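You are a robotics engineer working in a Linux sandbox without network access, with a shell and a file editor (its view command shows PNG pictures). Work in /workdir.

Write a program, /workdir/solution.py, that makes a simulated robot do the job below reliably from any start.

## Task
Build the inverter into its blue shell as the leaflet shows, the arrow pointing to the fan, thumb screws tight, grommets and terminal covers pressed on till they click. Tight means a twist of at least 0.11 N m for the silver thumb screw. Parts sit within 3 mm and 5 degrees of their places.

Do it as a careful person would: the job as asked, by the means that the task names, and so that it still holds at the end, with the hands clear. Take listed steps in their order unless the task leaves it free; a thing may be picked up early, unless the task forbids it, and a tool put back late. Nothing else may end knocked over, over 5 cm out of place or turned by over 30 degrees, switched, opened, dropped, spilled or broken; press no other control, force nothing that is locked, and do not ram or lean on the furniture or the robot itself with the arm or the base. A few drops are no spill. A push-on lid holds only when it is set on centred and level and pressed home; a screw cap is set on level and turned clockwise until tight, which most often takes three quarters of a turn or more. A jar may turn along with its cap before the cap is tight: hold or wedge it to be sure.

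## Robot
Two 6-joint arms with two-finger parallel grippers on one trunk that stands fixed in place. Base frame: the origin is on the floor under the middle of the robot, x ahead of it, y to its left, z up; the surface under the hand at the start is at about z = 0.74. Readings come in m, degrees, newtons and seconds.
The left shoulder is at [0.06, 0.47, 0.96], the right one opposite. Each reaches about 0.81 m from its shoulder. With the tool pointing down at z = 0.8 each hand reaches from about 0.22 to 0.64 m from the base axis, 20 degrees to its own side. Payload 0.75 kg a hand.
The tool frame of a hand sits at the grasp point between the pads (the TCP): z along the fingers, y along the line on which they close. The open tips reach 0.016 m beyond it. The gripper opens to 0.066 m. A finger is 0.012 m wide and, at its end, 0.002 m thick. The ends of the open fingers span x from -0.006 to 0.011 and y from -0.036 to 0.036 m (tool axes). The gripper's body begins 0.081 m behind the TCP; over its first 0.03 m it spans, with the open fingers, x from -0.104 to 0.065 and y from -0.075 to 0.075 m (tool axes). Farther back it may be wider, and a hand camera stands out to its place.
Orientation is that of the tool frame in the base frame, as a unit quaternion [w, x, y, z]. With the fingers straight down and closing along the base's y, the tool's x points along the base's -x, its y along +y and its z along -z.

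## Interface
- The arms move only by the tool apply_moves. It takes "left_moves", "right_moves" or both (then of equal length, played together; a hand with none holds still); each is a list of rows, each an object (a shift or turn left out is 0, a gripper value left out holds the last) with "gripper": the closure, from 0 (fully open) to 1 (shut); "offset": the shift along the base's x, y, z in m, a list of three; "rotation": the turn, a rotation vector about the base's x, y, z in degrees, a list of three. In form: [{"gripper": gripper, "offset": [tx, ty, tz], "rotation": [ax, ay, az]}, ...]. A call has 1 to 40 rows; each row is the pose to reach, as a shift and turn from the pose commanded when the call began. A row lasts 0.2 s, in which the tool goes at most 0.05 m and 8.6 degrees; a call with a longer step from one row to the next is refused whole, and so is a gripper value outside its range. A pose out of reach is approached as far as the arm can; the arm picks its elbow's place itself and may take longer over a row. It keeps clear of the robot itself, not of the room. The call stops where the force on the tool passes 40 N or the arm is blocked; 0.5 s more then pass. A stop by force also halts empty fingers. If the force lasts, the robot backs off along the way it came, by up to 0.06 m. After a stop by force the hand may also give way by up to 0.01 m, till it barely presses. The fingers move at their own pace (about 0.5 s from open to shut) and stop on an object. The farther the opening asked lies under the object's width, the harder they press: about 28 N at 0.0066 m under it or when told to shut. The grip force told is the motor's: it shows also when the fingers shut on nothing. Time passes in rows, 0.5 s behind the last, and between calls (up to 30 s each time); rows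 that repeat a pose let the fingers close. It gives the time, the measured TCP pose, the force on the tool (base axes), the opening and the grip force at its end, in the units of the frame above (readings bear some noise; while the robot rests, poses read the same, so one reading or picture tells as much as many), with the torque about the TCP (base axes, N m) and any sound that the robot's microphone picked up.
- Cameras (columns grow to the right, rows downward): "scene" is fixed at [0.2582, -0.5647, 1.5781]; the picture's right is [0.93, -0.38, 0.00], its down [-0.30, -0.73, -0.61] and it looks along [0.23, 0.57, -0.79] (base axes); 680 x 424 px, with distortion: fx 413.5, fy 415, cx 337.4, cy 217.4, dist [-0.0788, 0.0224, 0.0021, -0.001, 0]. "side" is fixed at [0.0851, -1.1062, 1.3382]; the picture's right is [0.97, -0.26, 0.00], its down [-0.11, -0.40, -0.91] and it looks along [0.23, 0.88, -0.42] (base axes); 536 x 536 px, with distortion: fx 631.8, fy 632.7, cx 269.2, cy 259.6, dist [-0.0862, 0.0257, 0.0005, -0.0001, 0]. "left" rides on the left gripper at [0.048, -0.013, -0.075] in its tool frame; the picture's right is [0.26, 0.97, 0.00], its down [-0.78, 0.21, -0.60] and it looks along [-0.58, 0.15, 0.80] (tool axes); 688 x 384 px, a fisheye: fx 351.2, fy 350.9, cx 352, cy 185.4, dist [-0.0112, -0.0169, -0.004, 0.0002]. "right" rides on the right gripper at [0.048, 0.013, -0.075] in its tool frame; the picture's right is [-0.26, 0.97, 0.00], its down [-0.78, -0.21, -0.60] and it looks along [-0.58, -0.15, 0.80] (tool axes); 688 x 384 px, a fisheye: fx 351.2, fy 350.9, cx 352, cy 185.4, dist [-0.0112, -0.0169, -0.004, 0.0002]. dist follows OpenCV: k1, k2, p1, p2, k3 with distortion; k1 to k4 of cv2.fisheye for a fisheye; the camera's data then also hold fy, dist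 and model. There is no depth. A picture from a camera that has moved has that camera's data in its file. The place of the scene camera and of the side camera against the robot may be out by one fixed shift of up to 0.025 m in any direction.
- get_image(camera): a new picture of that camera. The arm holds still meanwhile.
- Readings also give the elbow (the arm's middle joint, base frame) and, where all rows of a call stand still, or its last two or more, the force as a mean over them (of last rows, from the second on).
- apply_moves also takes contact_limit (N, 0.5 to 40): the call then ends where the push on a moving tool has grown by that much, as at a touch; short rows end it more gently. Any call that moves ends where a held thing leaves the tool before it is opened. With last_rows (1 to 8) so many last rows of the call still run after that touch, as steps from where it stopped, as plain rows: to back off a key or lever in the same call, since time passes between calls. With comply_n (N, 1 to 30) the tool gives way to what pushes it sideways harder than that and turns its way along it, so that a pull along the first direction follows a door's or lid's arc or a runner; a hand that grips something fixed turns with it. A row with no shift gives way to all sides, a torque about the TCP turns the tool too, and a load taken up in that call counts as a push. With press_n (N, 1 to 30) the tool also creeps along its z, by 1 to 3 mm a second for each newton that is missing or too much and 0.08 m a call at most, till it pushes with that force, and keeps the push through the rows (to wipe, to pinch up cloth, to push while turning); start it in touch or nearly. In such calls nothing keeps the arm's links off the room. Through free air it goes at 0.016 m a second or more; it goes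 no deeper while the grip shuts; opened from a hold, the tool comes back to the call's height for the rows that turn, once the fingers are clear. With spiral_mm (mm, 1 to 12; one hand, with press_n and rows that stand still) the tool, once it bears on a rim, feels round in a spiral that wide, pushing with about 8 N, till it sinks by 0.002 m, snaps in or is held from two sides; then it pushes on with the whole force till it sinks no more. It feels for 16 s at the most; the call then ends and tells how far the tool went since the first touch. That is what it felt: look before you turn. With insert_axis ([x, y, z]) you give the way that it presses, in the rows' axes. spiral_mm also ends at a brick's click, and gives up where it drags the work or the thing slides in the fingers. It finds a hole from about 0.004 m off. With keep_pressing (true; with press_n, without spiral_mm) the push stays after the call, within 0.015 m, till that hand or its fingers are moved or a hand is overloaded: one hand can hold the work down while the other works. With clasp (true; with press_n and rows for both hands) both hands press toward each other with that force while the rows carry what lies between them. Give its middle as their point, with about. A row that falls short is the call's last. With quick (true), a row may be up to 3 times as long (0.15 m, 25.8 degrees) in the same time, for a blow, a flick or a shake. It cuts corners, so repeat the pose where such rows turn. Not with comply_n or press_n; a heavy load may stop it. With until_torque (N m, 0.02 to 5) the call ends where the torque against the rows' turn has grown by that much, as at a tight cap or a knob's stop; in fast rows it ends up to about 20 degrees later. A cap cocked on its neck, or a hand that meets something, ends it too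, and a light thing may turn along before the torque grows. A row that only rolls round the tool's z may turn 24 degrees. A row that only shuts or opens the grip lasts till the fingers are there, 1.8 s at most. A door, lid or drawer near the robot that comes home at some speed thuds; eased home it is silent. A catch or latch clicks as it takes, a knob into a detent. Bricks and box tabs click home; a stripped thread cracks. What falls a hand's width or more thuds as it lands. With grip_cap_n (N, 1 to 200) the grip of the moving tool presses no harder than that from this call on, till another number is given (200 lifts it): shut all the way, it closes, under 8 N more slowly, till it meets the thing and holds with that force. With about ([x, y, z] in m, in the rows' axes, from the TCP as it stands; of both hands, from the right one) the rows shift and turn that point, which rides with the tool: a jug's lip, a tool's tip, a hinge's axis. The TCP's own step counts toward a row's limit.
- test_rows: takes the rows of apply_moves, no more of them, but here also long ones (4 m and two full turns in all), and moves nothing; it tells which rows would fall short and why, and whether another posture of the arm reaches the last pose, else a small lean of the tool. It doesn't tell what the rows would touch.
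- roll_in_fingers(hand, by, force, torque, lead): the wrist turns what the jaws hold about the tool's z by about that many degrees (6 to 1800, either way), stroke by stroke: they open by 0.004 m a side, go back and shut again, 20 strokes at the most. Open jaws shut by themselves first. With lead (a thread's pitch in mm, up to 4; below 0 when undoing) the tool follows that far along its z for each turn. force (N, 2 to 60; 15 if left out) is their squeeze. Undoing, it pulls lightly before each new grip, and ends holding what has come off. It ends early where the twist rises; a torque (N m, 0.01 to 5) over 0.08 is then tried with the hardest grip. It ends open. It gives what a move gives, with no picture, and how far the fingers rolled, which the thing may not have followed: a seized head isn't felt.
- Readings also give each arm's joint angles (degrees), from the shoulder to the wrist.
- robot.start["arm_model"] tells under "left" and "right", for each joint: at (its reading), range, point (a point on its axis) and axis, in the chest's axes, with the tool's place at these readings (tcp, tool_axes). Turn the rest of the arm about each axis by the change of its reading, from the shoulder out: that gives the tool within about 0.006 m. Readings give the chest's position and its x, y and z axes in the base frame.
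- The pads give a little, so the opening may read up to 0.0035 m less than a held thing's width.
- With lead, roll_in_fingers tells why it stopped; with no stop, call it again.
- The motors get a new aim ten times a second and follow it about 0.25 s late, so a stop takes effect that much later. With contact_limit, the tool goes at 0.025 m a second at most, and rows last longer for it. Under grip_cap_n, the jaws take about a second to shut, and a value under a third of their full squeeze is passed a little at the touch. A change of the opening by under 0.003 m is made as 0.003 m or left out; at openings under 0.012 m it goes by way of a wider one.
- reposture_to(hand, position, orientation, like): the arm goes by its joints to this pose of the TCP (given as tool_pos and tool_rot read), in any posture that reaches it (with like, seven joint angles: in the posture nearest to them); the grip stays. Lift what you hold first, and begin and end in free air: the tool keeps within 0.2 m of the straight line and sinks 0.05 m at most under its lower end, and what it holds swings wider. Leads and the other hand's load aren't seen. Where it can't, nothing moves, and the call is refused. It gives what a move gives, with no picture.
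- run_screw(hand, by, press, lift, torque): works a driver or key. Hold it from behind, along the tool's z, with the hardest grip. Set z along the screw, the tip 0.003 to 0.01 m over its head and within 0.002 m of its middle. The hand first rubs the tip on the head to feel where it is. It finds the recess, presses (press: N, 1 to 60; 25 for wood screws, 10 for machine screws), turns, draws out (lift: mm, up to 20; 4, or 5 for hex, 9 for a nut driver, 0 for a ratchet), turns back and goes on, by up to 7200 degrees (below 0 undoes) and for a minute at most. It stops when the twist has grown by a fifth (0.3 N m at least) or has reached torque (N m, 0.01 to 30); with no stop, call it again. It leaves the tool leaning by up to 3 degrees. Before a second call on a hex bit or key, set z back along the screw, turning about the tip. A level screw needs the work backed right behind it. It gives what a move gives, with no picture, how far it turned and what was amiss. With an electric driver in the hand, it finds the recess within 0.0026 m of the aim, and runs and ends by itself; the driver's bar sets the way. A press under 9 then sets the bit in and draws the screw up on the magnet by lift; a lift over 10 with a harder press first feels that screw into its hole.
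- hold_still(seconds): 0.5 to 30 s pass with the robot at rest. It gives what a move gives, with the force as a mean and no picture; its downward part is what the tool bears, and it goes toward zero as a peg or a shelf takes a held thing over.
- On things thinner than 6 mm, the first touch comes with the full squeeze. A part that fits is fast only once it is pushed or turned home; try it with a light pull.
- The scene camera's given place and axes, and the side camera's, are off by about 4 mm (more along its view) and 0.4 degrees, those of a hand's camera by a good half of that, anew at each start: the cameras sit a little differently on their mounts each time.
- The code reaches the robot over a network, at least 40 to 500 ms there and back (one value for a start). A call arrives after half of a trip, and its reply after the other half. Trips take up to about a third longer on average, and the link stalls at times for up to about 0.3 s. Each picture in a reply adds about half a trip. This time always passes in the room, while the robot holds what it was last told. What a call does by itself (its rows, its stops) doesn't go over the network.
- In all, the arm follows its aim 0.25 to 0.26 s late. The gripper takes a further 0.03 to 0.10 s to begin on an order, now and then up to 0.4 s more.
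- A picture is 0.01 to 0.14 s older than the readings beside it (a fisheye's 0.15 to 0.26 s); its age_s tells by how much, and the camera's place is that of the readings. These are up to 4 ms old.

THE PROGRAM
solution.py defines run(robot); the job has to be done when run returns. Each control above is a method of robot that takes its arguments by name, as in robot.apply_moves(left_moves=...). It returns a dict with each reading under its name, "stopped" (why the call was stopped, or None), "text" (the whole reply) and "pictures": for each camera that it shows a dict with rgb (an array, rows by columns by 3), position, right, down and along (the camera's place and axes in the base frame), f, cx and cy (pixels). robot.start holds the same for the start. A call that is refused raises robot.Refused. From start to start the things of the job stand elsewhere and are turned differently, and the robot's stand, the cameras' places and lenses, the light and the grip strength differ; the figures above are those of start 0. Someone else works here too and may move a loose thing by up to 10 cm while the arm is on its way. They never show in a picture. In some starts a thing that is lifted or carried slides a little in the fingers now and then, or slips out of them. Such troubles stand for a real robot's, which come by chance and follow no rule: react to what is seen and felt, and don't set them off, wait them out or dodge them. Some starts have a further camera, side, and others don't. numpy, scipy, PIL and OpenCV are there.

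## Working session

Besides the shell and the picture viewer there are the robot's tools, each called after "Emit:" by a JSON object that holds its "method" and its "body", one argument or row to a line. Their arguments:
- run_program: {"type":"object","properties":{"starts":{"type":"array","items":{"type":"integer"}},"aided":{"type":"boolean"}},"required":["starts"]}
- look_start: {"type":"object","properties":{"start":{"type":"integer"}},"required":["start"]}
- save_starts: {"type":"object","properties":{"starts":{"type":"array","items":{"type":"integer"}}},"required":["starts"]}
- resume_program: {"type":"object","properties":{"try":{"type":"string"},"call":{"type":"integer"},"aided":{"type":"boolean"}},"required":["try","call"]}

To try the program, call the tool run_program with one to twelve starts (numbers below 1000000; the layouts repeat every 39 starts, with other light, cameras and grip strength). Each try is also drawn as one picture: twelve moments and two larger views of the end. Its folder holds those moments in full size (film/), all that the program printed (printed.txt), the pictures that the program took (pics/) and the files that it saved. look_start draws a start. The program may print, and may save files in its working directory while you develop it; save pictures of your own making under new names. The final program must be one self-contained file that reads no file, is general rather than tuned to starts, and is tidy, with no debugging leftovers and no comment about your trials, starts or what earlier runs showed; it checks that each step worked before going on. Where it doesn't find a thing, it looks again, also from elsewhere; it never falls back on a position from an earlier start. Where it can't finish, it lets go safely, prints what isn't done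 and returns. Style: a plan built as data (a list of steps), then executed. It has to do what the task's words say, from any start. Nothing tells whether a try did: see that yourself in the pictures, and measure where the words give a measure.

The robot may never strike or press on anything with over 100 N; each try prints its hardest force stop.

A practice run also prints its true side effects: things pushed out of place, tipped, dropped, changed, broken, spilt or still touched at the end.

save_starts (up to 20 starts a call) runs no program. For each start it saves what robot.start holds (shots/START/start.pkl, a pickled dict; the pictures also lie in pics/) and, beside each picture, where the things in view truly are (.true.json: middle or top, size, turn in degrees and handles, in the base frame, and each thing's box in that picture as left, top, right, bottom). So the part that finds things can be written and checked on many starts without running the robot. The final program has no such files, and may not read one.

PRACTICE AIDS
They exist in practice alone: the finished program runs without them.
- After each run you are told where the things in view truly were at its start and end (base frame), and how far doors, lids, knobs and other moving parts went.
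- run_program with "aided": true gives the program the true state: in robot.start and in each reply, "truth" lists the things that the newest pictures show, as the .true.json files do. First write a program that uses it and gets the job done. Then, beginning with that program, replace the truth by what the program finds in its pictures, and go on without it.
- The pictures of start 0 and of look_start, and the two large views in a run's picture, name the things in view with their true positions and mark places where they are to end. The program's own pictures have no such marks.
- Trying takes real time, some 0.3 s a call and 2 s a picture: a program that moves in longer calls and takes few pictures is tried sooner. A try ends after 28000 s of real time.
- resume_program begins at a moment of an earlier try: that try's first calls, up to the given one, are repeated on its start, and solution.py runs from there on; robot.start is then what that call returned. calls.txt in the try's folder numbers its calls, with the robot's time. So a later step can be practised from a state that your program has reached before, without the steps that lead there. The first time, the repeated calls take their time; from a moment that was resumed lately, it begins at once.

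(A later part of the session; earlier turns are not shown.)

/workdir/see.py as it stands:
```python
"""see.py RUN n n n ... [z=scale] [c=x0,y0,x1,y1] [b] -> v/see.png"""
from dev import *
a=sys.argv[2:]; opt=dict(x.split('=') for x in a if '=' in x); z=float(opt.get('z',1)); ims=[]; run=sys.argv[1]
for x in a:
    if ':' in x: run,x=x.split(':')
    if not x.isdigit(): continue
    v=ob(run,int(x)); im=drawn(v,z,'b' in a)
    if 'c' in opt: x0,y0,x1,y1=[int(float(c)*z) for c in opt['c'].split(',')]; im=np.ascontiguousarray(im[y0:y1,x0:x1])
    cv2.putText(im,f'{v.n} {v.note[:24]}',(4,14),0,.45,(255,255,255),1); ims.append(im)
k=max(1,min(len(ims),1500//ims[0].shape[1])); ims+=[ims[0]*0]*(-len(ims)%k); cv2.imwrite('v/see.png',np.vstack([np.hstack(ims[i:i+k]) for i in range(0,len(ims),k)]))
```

View /workdir/v/see.png

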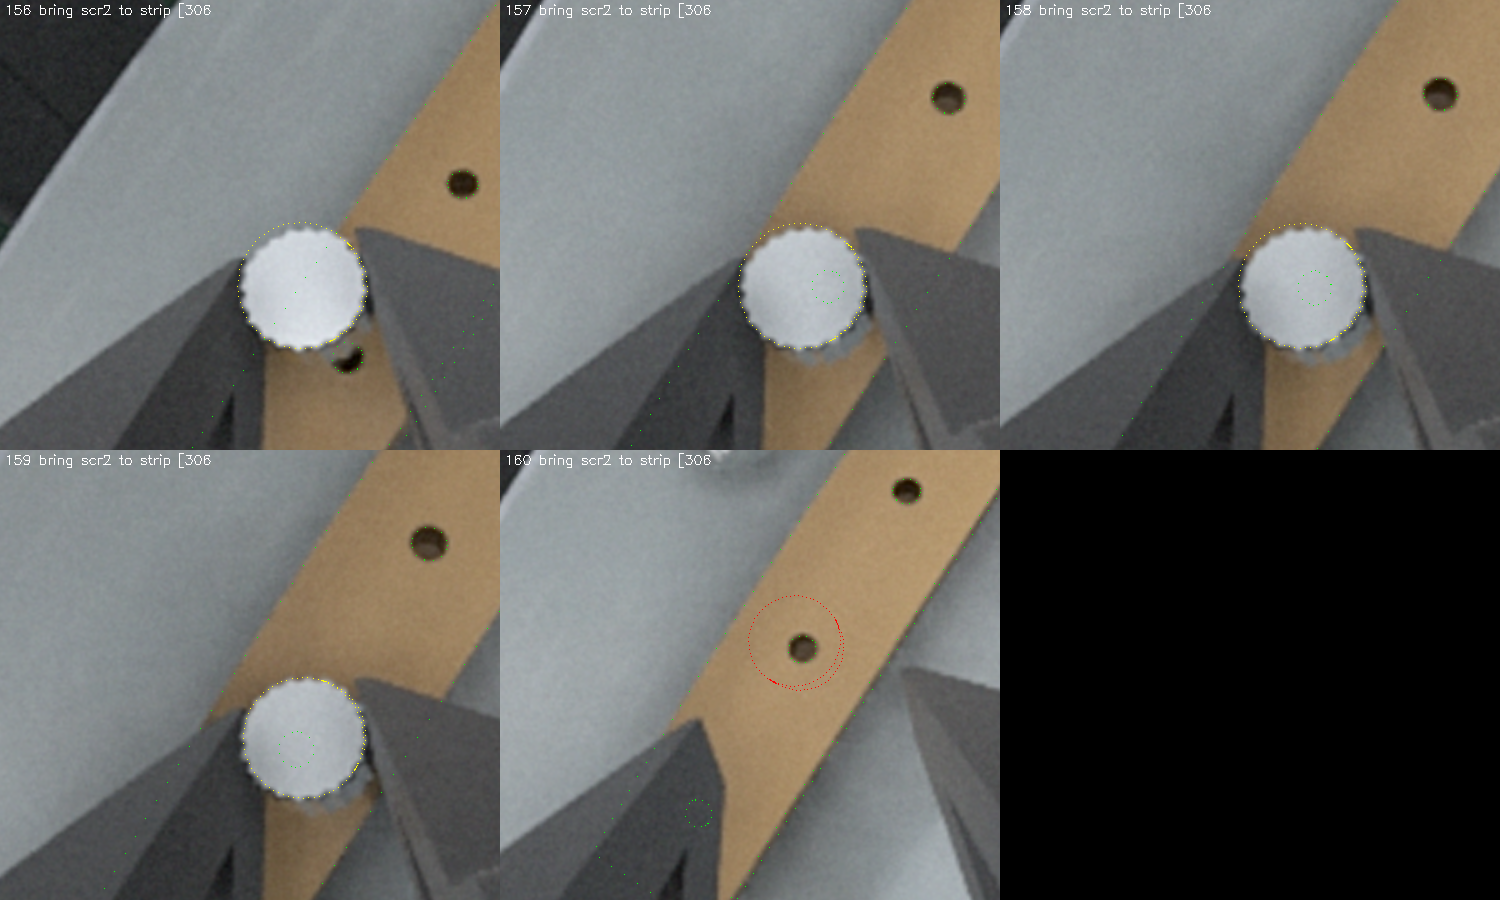

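```bash
cd /workdir && python see.py 035_start0 153 154 155 156 z=2.5 c=250,40,400,200 && awk '/STEP upper/{f=1} f' runs/035_start0/log.txt | grep -A12 "t=1222\|t=1318" | grep "^ o\|==" | cut -c1-60
```

```text
== t=1222 c=619 cpu=115 take scr2[ 609. -394.  747.] y2 t90 
 o173 r scr2:0.59/1.8 rack:0.81/2.1 blk:0.64/1.8 | 
 o174 r scr2:0.48/0.1 rack:0.80/0.3 blk:0.57/0.2 | 
 o175 r scr2:0.67/1.6 rack:0.79/0.8 blk:0.58/0.6 | 
== t=1245 c=632 cpu=115 bring scr2 to strip [306.8 -63.3 761
 o176 r scr2:0.55/3.9 low:0.90/0.3 strip:0.72/0.1 up:0.42/0.
 o177 r scr2:0.71/3.5 low:0.86/2.9 strip:0.99/0.4 up:0.75/2.
 o178 r scr2:0.67/0.5 low:0.72/0.2 strip:0.97/0.1 up:0.69/0.
== t=1318 c=669 cpu=121 plan
== t=1318 c=669 cpu=122 take scr3[ 261. -185.  747.] y96 t90
 o187 r scr3:0.58/0.4 strip:0.90/0.1 scr2:0.58/0.3 | 
 o188 r scr3:0.65/0.2 strip:0.80/0.3 scr2:0.67/0.2 | 
 o189 r scr3:0.77/2.5 low:0.46/0.4 strip:1.00/0.3 scr2:0.56/
== t=1342 c=679 cpu=123 bring scr3 to strip [306.8 -63.4 761
 o190 r scr3:0.57/1.7 low:0.73/1.3 strip:0.88/1.4 scr2:0.57/
 o191 r scr3:0.46/2.3 low:0.51/0.7 strip:0.86/0.5 up:0.56/0.
 o192 r scr3:0.46/0.2 low:0.64/0.1 strip:0.87/0.1 up:0.50/0.
```

View /workdir/v/see.png

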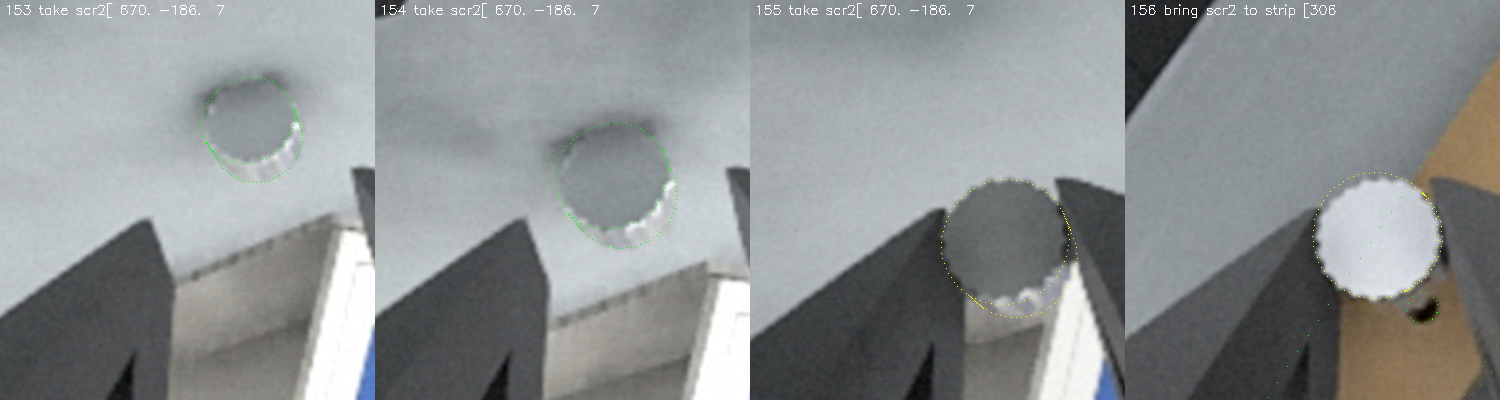

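```bash
cd /workdir && cat src/d_fit.py src/g_world.py && sed -n 1,110p src/i_cell.py
```

```text
# ---------------------------------------------------------------- fitting a shape to a picture

Edges = namedtuple("Edges", "index points normals targets weights bold")
Fit = namedtuple("Fit", "T cover seen spread")


def find_edges(view, shape, seen_as, reach, hidden_by=()):
    """Search `reach` pixels to both sides of each visible edge sample for that edge in the picture.

    `seen_as` is the shape's pose in the camera's frame; `hidden_by` lists other (shape, pose) pairs there.
    """
    eye = inv(seen_as)[:3, 3]
    index = shape.outline(eye)
    P = apply(seen_as, shape.samples[index, :3])
    uv = view.pixels(P)
    along = view.pixels(P + 0.1 * MM * shape.samples[index, 3:6] @ seen_as[:3, :3].T) - uv
    normals = unit(along[:, ::-1] * (1, -1))
    keep = (P[:, 2] > 0.01) & ((uv > 3) & (uv < view.size - 4)).all(axis=1)
    if keep.any():
        keep[keep] = view.sample(view.clear, uv[keep])[0] > 0
    for other, T in hidden_by:
        keep &= other.cast(inv(T)[:3, 3], unit(P) @ T[:3, :3])[0] > np.linalg.norm(P, axis=1) - MM
    index, uv, normals = index[keep], uv[keep], normals[keep]
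    if not len(index):
        return Edges(index, np.zeros((0, 3)), normals, uv, np.zeros(0), np.zeros(0, bool))

    (far_a, a, face_a), (far_b, b, face_b) = (
        shape.cast(eye, view.rays(uv + side * normals) @ seen_as[:3, :3]) for side in (-1.5, 1.5))
    paint_a, paint_b = shape.paints[a], shape.paints[b]
    bold = paint_a != paint_b
    creased = (a >= 0) & ((face_a * face_b).sum(axis=1) < 0.85) & (reach <= 2)
    keep = bold | creased
    index, uv, normals, paint_a, paint_b, bold = (x[keep] for x in (index, uv, normals, paint_a, paint_b, bold))
    if not len(index):
        return Edges(index, np.zeros((0, 3)), normals, uv, np.zeros(0), bold)

    steps = np.arange(-reach - 2, reach + 3)
    line = uv[:, None] + steps[:, None] * normals[:, None]
    faint = shape.paints[0] == "silver"
    colour = np.mean([view.sample(view.colour, line + k * normals[:, None, ::-1] * (1, -1)) for k in ((-2, 0, 2) if faint else (0,))], axis=0)
    clear = view.sample(view.clear, line) > 0
    change = np.linalg.norm(colour[:, 2:] - colour[:, :-2], axis=2)
    before, here, after = change[:, :-2], change[:, 1:-1], change[:, 2:]
    score = np.tanh((here - 1.5 * view.grain) / 0.05 if faint else here / 0.12)
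    score *= (here >= before) & (here > after) & clear[:, :-4] & clear[:, 4:]
    if faint:
        outward = (np.int8(paint_b == "") - (paint_a == ""))[:, None]
        score *= 1 - 0.6 * np.abs(outward) * view.sample(view.shows("silver"), line[:, 2:-2] + 6 * (outward * normals)[:, None]) / 255
    for paint in set(paint_a[bold]) | set(paint_b[bold]):
        if paint:
            like = likeness(paint, colour)
            for own, other, inner, outer in ((paint_a, paint_b, like[:, :-4], like[:, 4:]), (paint_b, paint_a, like[:, 4:], like[:, :-4])):
                rows = bold & (own == paint)
                score[rows] *= inner[rows]
                rows &= (other == "") & (paint not in ("silver", "any"))
                score[rows] *= 1 - 0.85 * outer[rows]
    best = (score * np.exp(-0.5 * (steps[2:-2] / (reach + 0.5)) ** 2)).argmax(axis=1)
    pick = np.arange(len(index)), best
    fine = 0.5 * (after[pick] - before[pick]) / np.maximum(2 * here[pick] - before[pick] - after[pick], 1e-6)
    targets = uv + (steps[2:-2][best] + np.clip(fine, -0.5, 0.5))[:, None] * normals
    weights = np.where(score[pick] > 0.12, score[pick], 0) * np.where(bold, 1.0, 0.3)
    return Edges(index, shape.samples[index, :3], normals, targets, weights, bold)


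def edge_misfit(view, seen_as, edges):
    """How far each edge lies off in pixels, and how that changes with a twist of the shape."""
    P = apply(seen_as, edges.points)
    uv = view.pixels(P)
    pull = np.stack([((view.pixels(P + 1e-5 * axis) - uv) * edges.normals).sum(axis=1)
                     for axis in seen_as[:3, :3].T], axis=1) / 1e-5
    return ((edges.targets - uv) * edges.normals).sum(axis=1), np.c_[pull, np.cross(edges.points, pull)]


def fit_shape(view, shape, guess, spread, reaches=(14, 10, 6, 4, 2, 2), hidden_by=(), start=None):
    """Fit a shape's pose (base frame) to a picture, given a guess and its covariance in the shape's frame."""
    to_camera = inv(view.T)
    hidden_by = [(other, to_camera @ T) for other, T in hidden_by]
    expected = to_camera @ guess
    seen_as = expected if start is None else to_camera @ start
    prior = information = np.linalg.inv(spread)
    cover = seen = 0
    for reach in reaches:
        edges = find_edges(view, shape, seen_as, reach, hidden_by)
        seen = int(edges.bold.sum())
        if (edges.weights > 0).sum() < 6:
            return Fit(view.T @ seen_as, 0.0, seen, spread)
        for scale in (max(0.5, reach / 2), max(0.5, reach / 4), max(0.5, reach / 6)):
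            miss, J = edge_misfit(view, seen_as, edges)
            w = edges.weights / (1 + (miss / scale) ** 2) ** 2 / (1 + scale ** 2)
            information = prior + J.T @ (w[:, None] * J)
            step = np.linalg.solve(information, J.T @ (w * miss) - prior @ twist(inv(expected) @ seen_as))
            seen_as = seen_as @ untwist(step)
        cover = float(((np.abs(miss) < max(1.0, reach / 3)) & (edges.weights > 0) & edges.bold).sum()) / max(seen, 1)
    return Fit(view.T @ seen_as, cover, seen, np.linalg.inv(information))


# ---------------------------------------------------------------- what is known of where things are

class Belief:
    """The joint covariance of the errors of all frames (an extended Kalman filter)."""

    def __init__(self):
        self.frames, self.P = [], np.zeros((0, 0))

    def learn(self, slope, before, change, after):
        """Take in that a twist with this slope and the covariance `before` was found to be `change`, within `after`."""
        gain = self.P @ slope.T @ np.linalg.inv(before)
        self.P = self.P - gain @ (before - after) @ gain.T
        self.P = (self.P + self.P.T) / 2
        for frame, step in zip(self.frames, (gain @ change).reshape(-1, 6)):
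            frame.correct(step)


class Frame:
    """An uncertain pose `T` in a parent frame, or in the base frame. Its error is a twist in its own axes."""

    def __init__(self, belief, parent, T, spread):
        self.belief, self.parent, self.T = belief, parent, T
        self.slot = slice(len(belief.P), len(belief.P) + 6)
        belief.frames.append(self)
        belief.P = block_diag(belief.P, spread)

    @property
    def pose(self):
        return self.parent.pose @ self.T if self.parent else self.T

    def slope(self, against=None):
        """How the errors of all frames show in this one's pose, or in its pose against another frame."""
        H = adjoint(inv(self.T)) @ self.parent.slope() if self.parent else np.zeros((6, len(self.belief.P)))
        H[:, self.slot] += np.eye(6)
        return H - adjoint(inv(self.pose) @ against.pose) @ against.slope() if against else H

    def spread(self, against=None):
        H = self.slope(against)
        return H @ self.belief.P @ H.T

    def correct(self, step):
        self.T = self.T @ untwist(step)

    def loosen(self, spread, kept=1.0):
        """Let the frame have moved by `spread`, keeping only a share of its earlier error."""
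        P = self.belief.P
        P[self.slot] *= kept
        P[:, self.slot] *= kept
        P[self.slot, self.slot] += spread

    def put(self, parent, T, spread):
        self.parent, self.T = parent, T
        self.loosen(spread, 0.0)

    def attach(self, parent):
        """From now on ride with another frame."""
        A = np.eye(len(self.belief.P))
        A[self.slot] = self.slope(parent)
        self.belief.P = A @ self.belief.P @ A.T
        self.T = inv(parent.pose) @ self.pose if parent else self.pose
        self.parent = parent


class Joints(Frame):
    """The tool's pose by the joints' readings `q`, each of which is off by an unknown `offset`."""

    def __init__(self, belief, chain, q):
        super().__init__(belief, None, None, np.diag(np.array([1.0, 0.5, 0.7, 2.5, 1.2, 2.5]) ** 2))
        self.chain, self.q, self.offset = chain, q, np.zeros(6)

    @property
    def pose(self):
        return self.chain.forward(self.q + self.offset)

    def slope(self, against=None):
        H = np.zeros((6, len(self.belief.P)))
        H[:, self.slot] = adjoint(pose(R=self.pose[:3, :3].T)) @ self.chain.jacobian(self.q + self.offset)
        return H

    def correct(self, step):
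        self.offset = self.offset + step


class Thing(Frame):
    """`rest` tells how a thing lies while it is loose, `seat` where in the case it has been built in; `haunts` are places where it was."""

    def __init__(self, belief, kind):
        super().__init__(belief, None, shift(z=-1), doubt(0, 0))
        self.kind, self.shape, self.name = kind, kind.shape, kind.name
        self.rest = self.seat = None
        self.haunts = []
        self.watched = True

    @property
    def lost(self):
        return self.rest is None and self.parent is None

    @property
    def middle(self):
        return apply(self.pose, self.shape.middle)

    def leeway(self, mm, degrees):
        """A covariance in the thing's own axes from spreads along and about the base's axes."""
        spread = carried(pose(R=self.pose[:3, :3].T), doubt(mm, degrees))
        if self.kind.small:
            spread[5], spread[:, 5] = 0, 0
        return spread

    def play(self):
        """How far a touch may have shifted the thing."""
        if self.parent:
            return doubt([0.5, 0.5, 1.5], [2, 2, 0]) if self.kind.small else doubt([1.5, 1.5, 0.7], [1.2, 0.7, 1])
        return self.leeway([6, 6, 0], [0, 0, 10 if self.kind.small else 3])

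    def lie(self, T, rest, mm, degrees):
        """Take the thing to rest about here, give or take a shift on the bench and a turn about the vertical."""
        self.parent, self.T, self.rest = None, T, rest
        self.loosen(self.leeway([mm, mm, rest.rise], [rest.lean, rest.lean, degrees]), 0.0)

    def lose(self):
        self.haunts, self.rest, self.seat = self.haunts + [self.middle], None, None
        self.put(None, shift(z=-1), doubt(0, 0))

    def respin(self, S):
        """Turn the thing's frame by a turn under which it looks the same."""
        P, A = self.belief.P, adjoint(inv(S))
        P[self.slot] = A @ P[self.slot]
        P[:, self.slot] = P[:, self.slot] @ A.T
        self.T = self.T @ S


def measure(view, frame, shape, hidden_by=(), least=0.4, floor=doubt(0.15, 0.12), jolt=None):
    """Fit a shape where its frame is believed to be, and learn from the fit if that is a good one.

    `jolt` is a covariance by which the frame may have moved unnoticed. Returns the fit, and whether it was believed.
    """
    view.T = view.frame.pose
    guess, slope = frame.pose, frame.slope(view.frame)
    spread = slope @ frame.belief.P @ slope.T + floor
    points = shape.corners[::max(1, len(shape.corners) // 24)]

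    def fit_within(spread):
        sway = np.sqrt([np.trace(carried(shift(*-p), spread)[:3, :3]) for p in points])
        pixels = np.median(sway * view.f[0] / np.linalg.norm(apply(guess, points) - view.T[:3, 3], axis=1))
        return fit_shape(view, shape, guess, spread, [r for r in (40, 28, 20, 14, 10) if r < 2.5 * pixels] + [6, 4, 2, 2], hidden_by)

    def surprise(fit):
        change = twist(inv(guess) @ fit.T)
        return change @ np.linalg.solve(spread, change)

    fit = fit_within(spread)
    if jolt is not None and (fit.cover < 0.85 or surprise(fit) > 14):
        other = fit_within(spread + jolt)
        if other.cover > max(least, fit.cover + (-0.03 if surprise(fit) > 14 else 0.08)) and other.seen > 0.7 * fit.seen:
            frame.loosen(jolt)
            fit, spread = other, spread + jolt
    believed = fit.cover >= least and fit.seen >= 12 and surprise(fit) < 30
    if believed:
        frame.belief.learn(slope, spread, twist(inv(guess) @ fit.T), fit.spread)
        view.T = view.frame.pose
    return fit, believed


# ---------------------------------------------------------------- the robot at its bench

EASY = np.array([30, 10, 80, 0, 80, 0])
PARKED = np.array([8, -14, 121, 0, 73, 0])
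SLIP = carried(pose(PINCH), doubt([2.5, 0.3, 2.5], [1, 8, 1]))  # how a held part may slide, in the tool frame
GAZES = np.array([turn(Z, b) @ turn(Y, 180 - s) @ turn(Z, r) for s in (8, 20, 32, 44) for b in range(0, 360, 20) for r in range(0, 360, 20)])


def hand(gap):
    return [(fingers(round(gap)), np.eye(4)), (HAND_BODY, np.eye(4))]


def room(pieces, T, scenery, far=0.01):
    """How far the pieces (shapes and their poses in a frame at T) keep from the scenery, up to `far`."""
    for (shape, own), (other, there) in itertools.product(pieces, scenery):
        if far > -0.01:
            far = min(far, separation(shape, T @ own, other, there, max(far, 0.0)))
    return far


def headroom(pieces, T):
    """How far the pieces keep above the bench."""
    return min(apply(T @ own, shape.corners)[:, 2].min() for shape, own in pieces) - TABLE


def effort(arm, T):
    """How much harder than at ease it is for an arm to work at each of many tool poses; infinite where it cannot.

    Poses like those at which its work has lately been `spoilt` count as harder.
    """
    _, _, elbow, twisted, pitch, roll = np.moveaxis(arm.joints_for_all(T), -1, 0)
    over = np.maximum(0, [(58 - elbow) / 15, (elbow - 145) / 15, (35 - pitch) / 18, (pitch - 105) / 12,
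                          (abs(twisted) - 45) / 45, (abs(roll) - 130) / 25])
    motor = T[..., :3, :] @ (-0.11, 0, -0.116, 1)
    on_deck = (motor[..., 0] < 0.22) & (motor[..., 2] < 0.885)
    failed = sum(1.5 * np.exp(-(((T - S)[..., :2, 1:] / (0.2, 0.2, 0.02)) ** 2).sum(axis=(-1, -2))) for S in arm.spoilt)
    return np.where((elbow > 24) & (T[..., 2, 2] < -0.35) & ~on_deck, (over ** 2).sum(axis=0) + failed, np.inf)


def spaced(arm, stops):
    """Joints in steps of one row along straight runs between the stops, easing off at both ends."""
    stops = np.array(stops)
    fine = np.vstack([np.linspace(a, b, 8, endpoint=False) for a, b in zip(stops, stops[1:])] + [stops[-1]])
    poses = [arm.chain.forward(q) for q in fine]
    rows = np.cumsum([0] + [max(np.divide(gap_between(a, b), (0.035, 7.0))) + 1e-6 for a, b in zip(poses, poses[1:])])
    marks = np.linspace(0, rows[-1], int(rows[-1]) + 2)[1:]
    marks = np.r_[marks[0] / 3, marks[:-1], marks[-1] - marks[0] * np.array([0.45, 0.15, 0])]
    return list(np.array([np.interp(marks, rows, column) for column in fine.T]).T)


class Cell:
    """The arms, the things, and the ways of the hands between them."""

    def __init__(self, robot):
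        self.robot, self.belief, self.things = robot, Belief(), []
        self.bench = Frame(self.belief, None, np.eye(4), doubt(0, 0))
        self.arms = [Arm(robot, side, self.belief) for side in ("left", "right")]
        self.arms[0].partner, self.arms[1].partner = self.arms[::-1]
        self.bounds, self.attempt = [], None

    def add(self, kind):
        self.things.append(Thing(self.belief, kind))
        return self.things[-1]

    def all(self, kind):
        return [t for t in self.things if t.kind is kind]

    def one(self, kind):
        return self.all(kind)[0]

    def riders(self, thing):
        """A thing and all that is built into it."""
        return [thing] + [r for t in self.things if t.parent is thing for r in self.riders(t)]

    def scenery(self, without=()):
        """The shapes and poses of all that a hand may run into."""
        return [(t.shape, t.pose) for t in self.things if t not in without and t.pose[2, 3] > 0] + self.bounds[1:] + [(DECK, np.eye(4))]

    # ---- looking

    def observe(self, arm, *doubted):
        """Take a picture and measure the things near the hand in it. The load and the `doubted` may have shifted."""
        view = arm.take(arm.picture())
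        self.measure_in(view, self.things, doubted)
        return view

    def measure_in(self, view, things, doubted=()):
        eye, load = view.frame.pose[:3, 3], view.arm.load
        view.fits, view.missed = {}, {}
        for thing in sorted(things, key=lambda t: (t is not load, t not in doubted, -t.shape.radius)):
            ray, size = thing.middle - eye, thing.shape.radius
            if thing.watched and norm(ray) < 0.3 + size and angle_between(ray, view.T[:3, 2]) < 60 + np.degrees(size / norm(ray)):
                jolt = carried(inv(thing.T), SLIP) if thing is load else thing.play() if thing in doubted or thing.kind is LOWER else None
                least = thing.kind.least + (0.15 if jolt is None and thing.kind.small else 0)
                fit, believed = measure(view, thing, thing.shape, self.screening(thing, eye), least, jolt=jolt)
                (view.fits if believed else view.missed)[thing] = fit

    def screening(self, thing, eye):
        """The things that may stand between the eye and this one."""
        ray, screens = thing.middle - eye, []
        for other in self.things:
            to = other.middle - eye
            aside = norm(to - ray * np.clip(to @ ray / (ray @ ray), 0, 1))
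            if other is not thing and other.watched and aside < other.shape.radius + thing.shape.radius:
                screens.append((other.shape, other.pose))
        return screens

    def look_at(self, target, distance, *doubted, unlike=None, arms=None):
```

```bash
cd /workdir && cat src/b_model.py dev.py && sed -n 1,124p src/c_view.py
```

```text
# ---------------------------------------------------------------- shapes of things

class Solid:
    """A convex piece of one paint. Edges flatter than `crease` show only in outline."""

    def __init__(self, corners, paint, crease=35, drawn=True):
        self.corners = np.array(corners, float) * MM
        self.paint, self.drawn = paint, drawn
        hull = ConvexHull(self.corners)
        eq = hull.equations
        self.planes = eq[np.unique(eq.round(6), axis=0, return_index=True)[1]]
        self.edges = []
        for i, (face, around) in enumerate(zip(hull.simplices, hull.neighbors)):
            for k, j in enumerate(around):
                bend = eq[i, :3] @ eq[j, :3]
                if j > i and bend < 0.99999:
                    a, b = self.corners[np.delete(face, k)]
                    self.edges.append((a, b, eq[i, :3], eq[j, :3], bend < np.cos(np.radians(crease))))


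def box(x, y, z, paint, **more):
    return Solid(list(itertools.product(x, y, z)), paint, **more)


def lathe(centre, profile, paint, axis=2, sides=24, **more):
    """A turned piece: `profile` lists (place along the axis, radius) in mm."""
    a = np.arange(sides) * 2 * np.pi / sides
    rings = [np.c_[r * np.cos(a), r * np.sin(a), np.full(sides, h)] for h, r in profile]
    return Solid(np.roll(np.vstack(rings), axis + 1, axis=1) + centre, paint, **more)


class Shape:
    """A thing made of solids, with points sampled along its edges."""

    def __init__(self, solids, spacing=2.0):
        self.solids, self.spacing = solids, spacing * MM
        self.planes = np.vstack([s.planes for s in solids])
        self.first = np.cumsum([0] + [len(s.planes) for s in solids[:-1]])
        self.paints = np.array([s.paint for s in solids] + [""])
        self.corners = np.vstack([s.corners for s in solids])
        self.low, self.high = self.corners.min(axis=0), self.corners.max(axis=0)
        self.middle, self.radius = (self.low + self.high) / 2, norm(self.high - self.low) / 2

    def depth(self, points):
        """Roughly the distance of each point from the shape; below zero inside it."""
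        d = points @ self.planes[:, :3].T + self.planes[:, 3]
        return np.maximum.reduceat(d, self.first, axis=1).min(axis=1)

    def cast(self, eye, rays):
        """For each ray from the eye: how far it gets, the solid it meets (-1 for none), the normal there."""
        height = (self.planes[:, :3] @ eye + self.planes[:, 3]).astype(np.float32)
        slope = rays.astype(np.float32) @ self.planes[:, :3].T.astype(np.float32)
        slope[np.abs(slope) < 1e-9] = 1e-9
        t = -height / slope
        enter = np.maximum.reduceat(np.where(slope < 0, t, 0), self.first, axis=1)
        leave = np.minimum.reduceat(np.where(slope > 0, t, np.inf), self.first, axis=1)
        enter[enter >= leave] = np.inf
        far = enter.min(axis=1)
        face = np.abs(t - np.minimum(far, 9.0)[:, None]).argmin(axis=1)
        return far, np.where(np.isfinite(far), enter.argmin(axis=1), -1), self.planes[face, :3]

    @cached_property
    def probes(self):
        """Points along all edges, for telling how near the shape comes to another."""
        step = min(3 * self.spacing, self.radius / 2)
        points = np.vstack([np.linspace(a, b, int(norm(b - a) / step) + 2) for s in self.solids for a, b, *_ in s.edges])
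        return points[np.unique((points / (step / 3)).round(), axis=0, return_index=True)[1]]

    @cached_property
    def hull(self):
        return self.corners[ConvexHull(self.corners).vertices]

    @cached_property
    def footprint(self):
        """Points that stand for the ground which the shape takes up."""
        grid = np.mgrid[self.low[0]:self.high[0]:0.014, self.low[1]:self.high[1]:0.014, 0:1].reshape(3, -1).T + (0, 0, 1.8 * MM)
        points = np.vstack([self.hull, self.probes, grid[self.depth(grid) < 0]])
        level = points[:, :2] if self.radius > 0.02 else points
        return np.float32(points[np.unique((level / 0.008).round(), axis=0, return_index=True)[1]])

    @cached_property
    def samples(self):
        rows = []
        for k, solid in enumerate(self.solids):
            for a, b, n1, n2, sharp in solid.edges if solid.drawn else ():
                count = max(1, round(norm(b - a) / self.spacing))
                for t in (np.arange(count) + 0.5) / count:
                    rows.append(np.r_[a + t * (b - a), unit(b - a), n1, n2, sharp, k])
        return np.array(rows)

    def outline(self, eye):
        """The edge samples that can be seen from the eye: their rows in `samples`."""
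        s = self.samples
        rays = s[:, :3] - eye
        front1, front2 = (rays * s[:, 6:9]).sum(1) < 0, (rays * s[:, 9:12]).sum(1) < 0
        index = np.flatnonzero(np.where(s[:, 12] > 0, front1 | front2, front1 ^ front2))
        length = np.linalg.norm(rays[index], axis=1)
        return index[self.cast(eye, rays[index] / length[:, None])[0] > length - 0.3 * MM]


def separation(a, at_a, b, at_b, far):
    """Roughly the distance between two shapes at two poses, told up to `far`."""
    nearest = far
    if norm(apply(at_a, a.middle) - apply(at_b, b.middle)) < a.radius + b.radius + far:
        for one, other, T in ((a, b, inv(at_b) @ at_a), (b, a, inv(at_a) @ at_b)):
            P = apply(T, one.probes)
            P = P[((P > other.low - far) & (P < other.high + far)).all(axis=1)]
            if len(P):
                nearest = min(nearest, other.depth(P).min())
    return nearest
import os; os.environ["OMP_NUM_THREADS"]=os.environ["OPENBLAS_NUM_THREADS"]="1"
import pickle,glob,json,os,sys,time
for _f in sorted(glob.glob('/workdir/src/*.py')): exec(compile(open(_f).read(),_f,'exec'))
from mont import montage
np.set_printoptions(linewidth=200,precision=2,suppress=True)
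def load(run,name='log'): return pickle.load(open(glob.glob(f'/workdir/runs/{run}*/{name}.pkl')[0],'rb'))
def overlay(view,items,scale=2,crop=None,gamma=0.75):
    im=(255*(view.rgb[:,:,::-1]/255.)**gamma).astype(np.uint8)
    im=cv2.resize(im,None,fx=scale,fy=scale,interpolation=cv2.INTER_CUBIC)
    cols=[(0,0,255),(0,255,0),(255,0,255),(0,255,255),(255,255,0)]
    for k,(shape,T) in enumerate(items):
        Tc=inv(view.T)@T
        idx=shape.outline(inv(Tc)[:3,3]); P=apply(Tc,shape.samples[idx,:3]); uv=view.pixels(P[P[:,2]>.01])
        for u,v in (uv+.5)*scale-.5:
            if -5<u<1e4 and -5<v<1e4: cv2.circle(im,(int(round(u)),int(round(v))),0 if scale<2.5 else 1,cols[k%5],-1)
    if crop is not None:
        x0,y0,x1,y1=[int(c*scale) for c in crop]; im=im[y0:y1,x0:x1]
    return np.ascontiguousarray(im)
def crop_at(v,p,half=50,scale=3,items=()):
    u,w=np.clip(v.project(np.array(p)).astype(int),half,v.size-half)
    return overlay(v,items,scale,(u-half,w-half,u+half,w+half))
def rect(v,F,o,ax,ay,x,y,res=5,gamma=.6,step=10):
    xs=np.arange(x[0],x[1],1/res); ys=np.arange(y[1],y[0],-1/res); P=np.array(o)+xs[None,:,None]*np.array(ax)+ys[:,None,None]*np.array(ay)
    uv=v.project(apply(F,P*MM)).astype(np.float32); im=cv2.remap(v.rgb[:,:,::-1].copy(),uv[...,0],uv[...,1],cv2.INTER_CUBIC); im=(255*(im/255.)**gamma).astype(np.uint8)
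    for a in range(-400,400,step):
        for b in range(-400,400,step):
            if x[0]<a<x[1] and y[0]<b<y[1]: cv2.circle(im,(int((a-x[0])*res),int((y[1]-b)*res)),1,(0,255,255),-1)
        if x[0]<a<x[1]: cv2.putText(im,str(a),(int((a-x[0])*res)-10,im.shape[0]-4),0,.35,(0,255,0),1)
        if y[0]<a<y[1]: cv2.putText(im,str(a),(1,int((y[1]-a)*res)+4),0,.35,(0,255,0),1)
    return im
def tune(make,params,obs,fixed=(),rounds=(4,3,2,2),prior=1.0,verbose=True):
    """obs: list of dict(view,T,spread[,guess,extra]); joint fit of the dims and each pose (Schur)"""
    P=dict(params); names=[k for k in P if k not in fixed]; P0=dict(P)
    for o in obs: o.setdefault('guess',o['T'].copy())
    for reach in rounds:
        H=np.eye(len(names))/prior**2/25; b=np.array([P0[k]-P[k] for k in names])/prior**2/25; cov=[]
        sh=make(**P); S=sh.samples; D=[]
        for k in names:
            s2=make(**{**P,k:P[k]+0.01}); d=np.zeros((len(S),3))
            for si,(a,c) in enumerate(zip(sh.solids,s2.solids)):
                dc=(c.corners-a.corners)/0.01
                if not np.abs(dc).max()>1e-9 or not a.drawn: continue
                rows=np.flatnonzero(S[:,13]==si); j=0
                for e in a.edges:
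                    cnt=max(1,round(norm(e[1]-e[0])/sh.spacing)); t=((np.arange(cnt)+.5)/cnt)[:,None]
                    i0=np.abs(a.corners-e[0]).sum(1).argmin(); i1=np.abs(a.corners-e[1]).sum(1).argmin()
                    d[rows[j:j+cnt]]=dc[i0]*(1-t)+dc[i1]*t; j+=cnt
            D.append(d)
        D=np.array(D)
        for o in obs:
            v=o['view']
            f=fit_shape(v,sh,o['guess'],o['spread'],(reach,),start=o['T'],hidden_by=o.get('hid',())); o['T']=f.T; o['cover']=f.cover; cov.append(f.cover)
            sa=inv(v.T)@f.T; e=find_edges(v,sh,sa,reach,[(a,inv(v.T)@b_) for a,b_ in o.get('hid',())])
            if len(e.index)<6: continue
            miss,J=edge_misfit(v,sa,e); sc=max(.6,reach/3); w=e.weights/(1+(miss/sc)**2)**2
            Jd=np.einsum('knj,nj->nk',D[:,e.index],J[:,:3])
            pr=np.linalg.inv(o['spread']); A=pr+J.T@(w[:,None]*J); B=J.T@(w[:,None]*Jd); g=J.T@(w*miss)-pr@twist(inv(o['guess'])@f.T)
            H+=Jd.T@(w[:,None]*Jd)-B.T@np.linalg.solve(A,B); b+=Jd.T@(w*miss)-B.T@np.linalg.solve(A,g)
        st=np.linalg.solve(H,b)
        for k,s in zip(names,st): P[k]+=s
    sd=np.sqrt(np.diag(np.linalg.inv(H)))
    if verbose: print('cover',np.round(np.percentile(cov,[0,10,50,90]),2),', '.join(f'{k}={P[k]:.2f}'+(f'(±{s:.1f})' if s>.15 else '') for k,s in zip(names,sd)))
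    return P
def read_pic(path):
    p=json.load(open(path[:-3]+'json')); p['rgb']=cv2.imread(path)[:,:,::-1].copy(); return p
def start_of(s): return pickle.load(open(f'/workdir/shots/{s}/start.pkl','rb'))
def obs(run,n):
    d=pickle.load(open(glob.glob(f'/workdir/runs/{run}*/o{n:03d}.pkl')[0],'rb')); p=dict(d['pic']); p['rgb']=cv2.imdecode(p['rgb'],1)
    v=View(p); v.T=d['T']; v.things=d['things']; v.gap=d['gap']; v.M=d['M']; v.side=d['side']; v.load=d['load']; v.note=d.get('note'); v.tool=d.get('tool'); v.n=n
    w,h=v.size; rays=v.rays(np.stack(np.meshgrid(np.arange(1,w,3),np.arange(1,h,3)),-1))
    hid=(fingers(round(v.gap*2)/2).cast(v.M[:3,3],rays@v.M[:3,:3].T)[1]>=0)|(rays[:,2]<.5)
    v.clear=1-cv2.dilate(cv2.resize(hid.reshape((h+1)//3,-1).astype(np.uint8),(w,h),interpolation=cv2.INTER_NEAREST),np.ones((5,5),np.uint8)); return v
def all_obs(run): return [obs(run,int(f[-7:-4])) for f in sorted(glob.glob(f'/workdir/runs/{run}*/o???.pkl'))]
def poses(v,k): return [T for n,T in v.things if n==k]
def survey_log(s,run='027'):
    d=pickle.load(open(f'/workdir/runs/{run}_start{s}/log.pkl','rb'))
    for l in d['log']: l['pic']=dict(l['pic'],rgb=cv2.imdecode(l['pic']['rgb'],1))
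    for k,p in d['start']['pictures'].items(): p['rgb']=cv2.imdecode(p['rgb'],1)
    return d
def replay(s,run='027'):
    d=survey_log(s,run)
    class R: start=d['start']
    cell=Cell(R); [a.sight_fingers(d['start']['pictures'][a.side]) for a in cell.arms]; shots=[]
    for l in d['log'][1:]:
        a=cell.arms[l['side']=='right']; a.read(l['reply']); v=a.take(l['pic']); v.arm,v.reply=a,l['reply']; shots.append(v)
    tr={(t['name'],tuple(t['centre'])):t for l in d['log'] for t in l['truth']}
    return cell,shots,list(tr.values())

def calibrated(s):
    cell,V,tr=replay(s); c=pickle.load(open(f'/workdir/v/cal{s}.pkl','rb')); K={k.name:k for k in list(globals().values()) if isinstance(k,Kind)}
    for v,T in zip(V,c['T']): v.T=T
    return V,tr,[(n,K[n].shape,T) for n,T in c['things']],[(Shape([Solid(o,'any') for o in sh]),T) for sh,T in c['B']]
KINDS={k.name:k for k in list(globals().values()) if isinstance(k,Kind)}
def ob(run,n):
    d=pickle.load(open(glob.glob(f'/workdir/runs/{run}*/o{n:03d}.pkl')[0],'rb')); p=dict(d['pic']); p['rgb']=cv2.imdecode(p['rgb'],1)
    v=View(p,list(d['greys'])); v.__dict__.update({k:d[k] for k in d if k not in('pic','greys')}); v.n=n; v.bounds=[(Shape([Solid(o,'any') for o in sh]),T) for sh,T in d['bounds']]
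    w,h=v.size; rays=v.rays(np.stack(np.meshgrid(np.arange(1,w,3),np.arange(1,h,3)),-1))
    hid=(fingers(round(v.gap*2)/2).cast(v.M[:3,3],rays@v.M[:3,:3].T)[1]>=0)|(rays[:,2]<.5)
    v.clear=1-cv2.dilate(cv2.resize(hid.reshape((h+1)//3,-1).astype(np.uint8),(w,h),interpolation=cv2.INTER_NEAREST),np.ones((5,5),np.uint8)); return v
def drawn(v,scale=1.0,bare=False):
    im=cv2.resize((255*(v.rgb[:,:,::-1]/255.)**.75).astype(np.uint8),None,fx=scale,fy=scale,interpolation=cv2.INTER_CUBIC)
    for k in [] if bare else v.fits+v.missed:
        n,T=v.things[k]; shape=KINDS[n].shape; col=(0,0,255) if k in v.missed else (0,255,255) if k==v.load else (0,255,0)
        Tc=inv(v.T)@T; P=apply(Tc,shape.samples[shape.outline(inv(Tc)[:3,3]),:3]); uv=((v.pixels(P[P[:,2]>.01])+.5)*scale).astype(int)
        uv=uv[(uv>=0).all(1)&(uv<im.shape[1::-1]).all(1)]; im[uv[:,1],uv[:,0]]=col
    return im


# ---------------------------------------------------------------- pictures

class View:
    """A picture with its lens; `T` is the camera's pose in the base frame. `greys` gathers what grey looks like to that camera."""

    def __init__(self, picture, greys=None):
        self.rgb = picture["rgb"]
        self.some = self.rgb[2::6, 2::6].reshape(-1, 3) + np.float32(1)
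        self.greys = [] if greys is None else greys
        if len(self.greys) < 12:
            self.greys.append(unit(self.grey(np.array([0.95, 1.0, 1.02]), 0.14)))
        self.f = np.array([picture["f"], picture.get("fy", picture["f"])])
        self.c = np.array([picture["cx"], picture["cy"]])
        self.dist = np.array(picture.get("dist", np.zeros(5)), float)
        self.fisheye = picture.get("model") == "fisheye"
        self.size = np.array(self.rgb.shape[1::-1])
        axes = np.c_[picture["right"], picture["down"], picture["along"]]
        self.T = pose(picture["position"], Rotation.from_matrix(axes).as_matrix())
        self.clear, self.paints = np.ones(self.rgb.shape[:2], np.uint8), {}

    def pixels(self, P):
        """Where points given in the camera's frame fall in the picture."""
        k = self.dist
        if self.fisheye:
            r = np.hypot(P[..., 0], P[..., 1]) + 1e-12
            t = np.arctan2(r, P[..., 2])
            u = np.minimum(t, 1.25) ** 2
            bent = t * (1 + u * (k[0] + u * (k[1] + u * (k[2] + u * k[3]))))
            return P[..., :2] * (bent / r)[..., None] * self.f + self.c
        x, y = np.moveaxis(P[..., :2] / np.maximum(P[..., 2:], 1e-3), -1, 0)
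        u = np.minimum(x * x + y * y, 1.5)
        g = 1 + u * (k[0] + u * (k[1] + u * k[4]))
        bent = np.stack([x * g + 2 * k[2] * x * y + k[3] * (u + 2 * x * x),
                         y * g + 2 * k[3] * x * y + k[2] * (u + 2 * y * y)], -1)
        return bent * self.f + self.c

    def rays(self, uv):
        """Unit rays in the camera's frame through pixels."""
        K = np.array([[self.f[0], 0, self.c[0]], [0, self.f[1], self.c[1]], [0, 0, 1]])
        undo = cv2.fisheye.undistortPoints if self.fisheye else cv2.undistortPoints
        xy = undo(np.array(uv, float).reshape(-1, 1, 2), K, self.dist).reshape(-1, 2)
        return unit(np.c_[xy, np.ones(len(xy))])

    def project(self, points):
        return self.pixels(apply(inv(self.T), points))

    def on_level(self, uv, z):
        """Where the rays through pixels meet the level z."""
        rays = self.rays(uv) @ self.T[:3, :3].T
        return self.T[:3, 3] + rays * ((z - self.T[2, 3]) / np.minimum(rays[:, 2:], -1e-3))

    def sample(self, image, uv):
        uv = np.asarray(uv, np.float32)
        uv = uv if uv.ndim == 3 else uv[None]
        return cv2.remap(image, uv[..., 0], uv[..., 1], cv2.INTER_LINEAR)

    def grey(self, cast, tolerance):
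        """The colours of the brighter pixels that are grey under a colour cast."""
        some = self.some / cast
        bright = some.mean(axis=1)
        grey = (np.ptp(some, axis=1) < tolerance * bright) & (bright > max(70, 0.5 * np.percentile(bright, 85)))
        return np.vstack([self.some[grey], np.tile(160 * cast, (40, 1))])

    @cached_property
    def colour(self):
        """The picture, smoothed and scaled so that the grey bench is about (1, 1, 1)."""
        cast = np.median(np.vstack(self.greys), axis=0) * np.sqrt(3)
        return cv2.GaussianBlur(self.rgb.astype(np.float32), (0, 0), 0.7) / np.float32(cast * np.median(self.grey(cast, 0.08) / cast))

    @cached_property
    def light(self):
        return np.log(self.colour.mean(axis=2) + 0.05)

    @cached_property
    def grain(self):
        """By how much the colour of a plain surface changes over two pixels."""
        return np.percentile(np.linalg.norm(self.colour[::5, 2:] - self.colour[::5, :-2], axis=2), 45)

    def shows(self, paint):
        """How well each pixel suits a paint. Bare metal differs from the bench only in its fine glints."""
        if paint not in self.paints:
            like = likeness(paint, self.colour)
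            if paint == "silver":
                fine = cv2.GaussianBlur(self.light, (0, 0), 0.6)
                glints = cv2.GaussianBlur(np.abs(fine - cv2.GaussianBlur(fine, (0, 0), 1.6)), (0, 0), 1.2)
                apart = cv2.erode(np.uint8(cv2.GaussianBlur(like * (self.light > -1.05), (0, 0), 1.5) > 0.6) * self.clear, np.ones((7, 7)))
                like = cv2.morphologyEx(np.clip(glints / np.median(glints) / 1.3 - 1.35, 0, 1) * apart, cv2.MORPH_CLOSE, np.ones((5, 5)))
            self.paints[paint] = np.uint8(255 * like)
        return self.paints[paint]


# Each paint: its hue (degrees) and how far that may be off, its range of saturation, its range of brightness.
PAINTS = {
    "blue": (221, 12, (0.42, 1.0), (0.12, 9.0)),
    "yellow": (52, 13, (0.35, 1.0), (0.55, 9.0)),
    "brass": (42, 12, (0.2, 1.0), (0.15, 9.0)),
    "wood": (30, 8, (0.32, 1.0), (0.15, 9.0)),
    "red": (356, 12, (0.50, 1.0), (0.30, 9.0)),
    "pink": (342, 14, (0.17, 0.62), (0.65, 9.0)),
    "green": (140, 32, (0.28, 1.0), (0.10, 9.0)),
    "pale": (66, 26, (0.08, 0.30), (0.75, 9.0)),
    "silver": (0, 180, (0.0, 0.30), (0.15, 9.0)),
    "white": (0, 180, (0.0, 0.20), (1.05, 9.0)),
    "copper": (26, 8, (0.40, 1.0), (0.3, 9.0)),
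    "black": (0, 180, (0.0, 0.42), (0.0, 0.52)),
    "bench": (0, 180, (0.0, 0.11), (0.5, 1.45)),
    "paper": (0, 180, (0.0, 0.22), (1.3, 9.0)),
    "any": (0, 180, (0.0, 1.0), (0.0, 9.0)),
}


def likeness(paint, colour):
    """How well colours (last axis) suit a paint, from 0 to 1."""
    hue, spread, saturation, brightness = PAINTS[paint]
    h, s, v = np.moveaxis(cv2.cvtColor(np.ascontiguousarray(colour, np.float32), cv2.COLOR_RGB2HSV), -1, 0)

    def ramp(x):
        return np.clip(0.5 + x, 0, 1)

    return (ramp((1.5 * spread - np.abs(wrap(h - hue))) / spread)
            * ramp((s - saturation[0]) / (0.5 * saturation[0]) if saturation[0] else 1) * ramp((saturation[1] - s) / 0.15 if saturation[1] < 1 else 1)
            * ramp((v - brightness[0]) / (0.5 * brightness[0]) if brightness[0] else 1) * ramp((brightness[1] - v) / 0.3))
```

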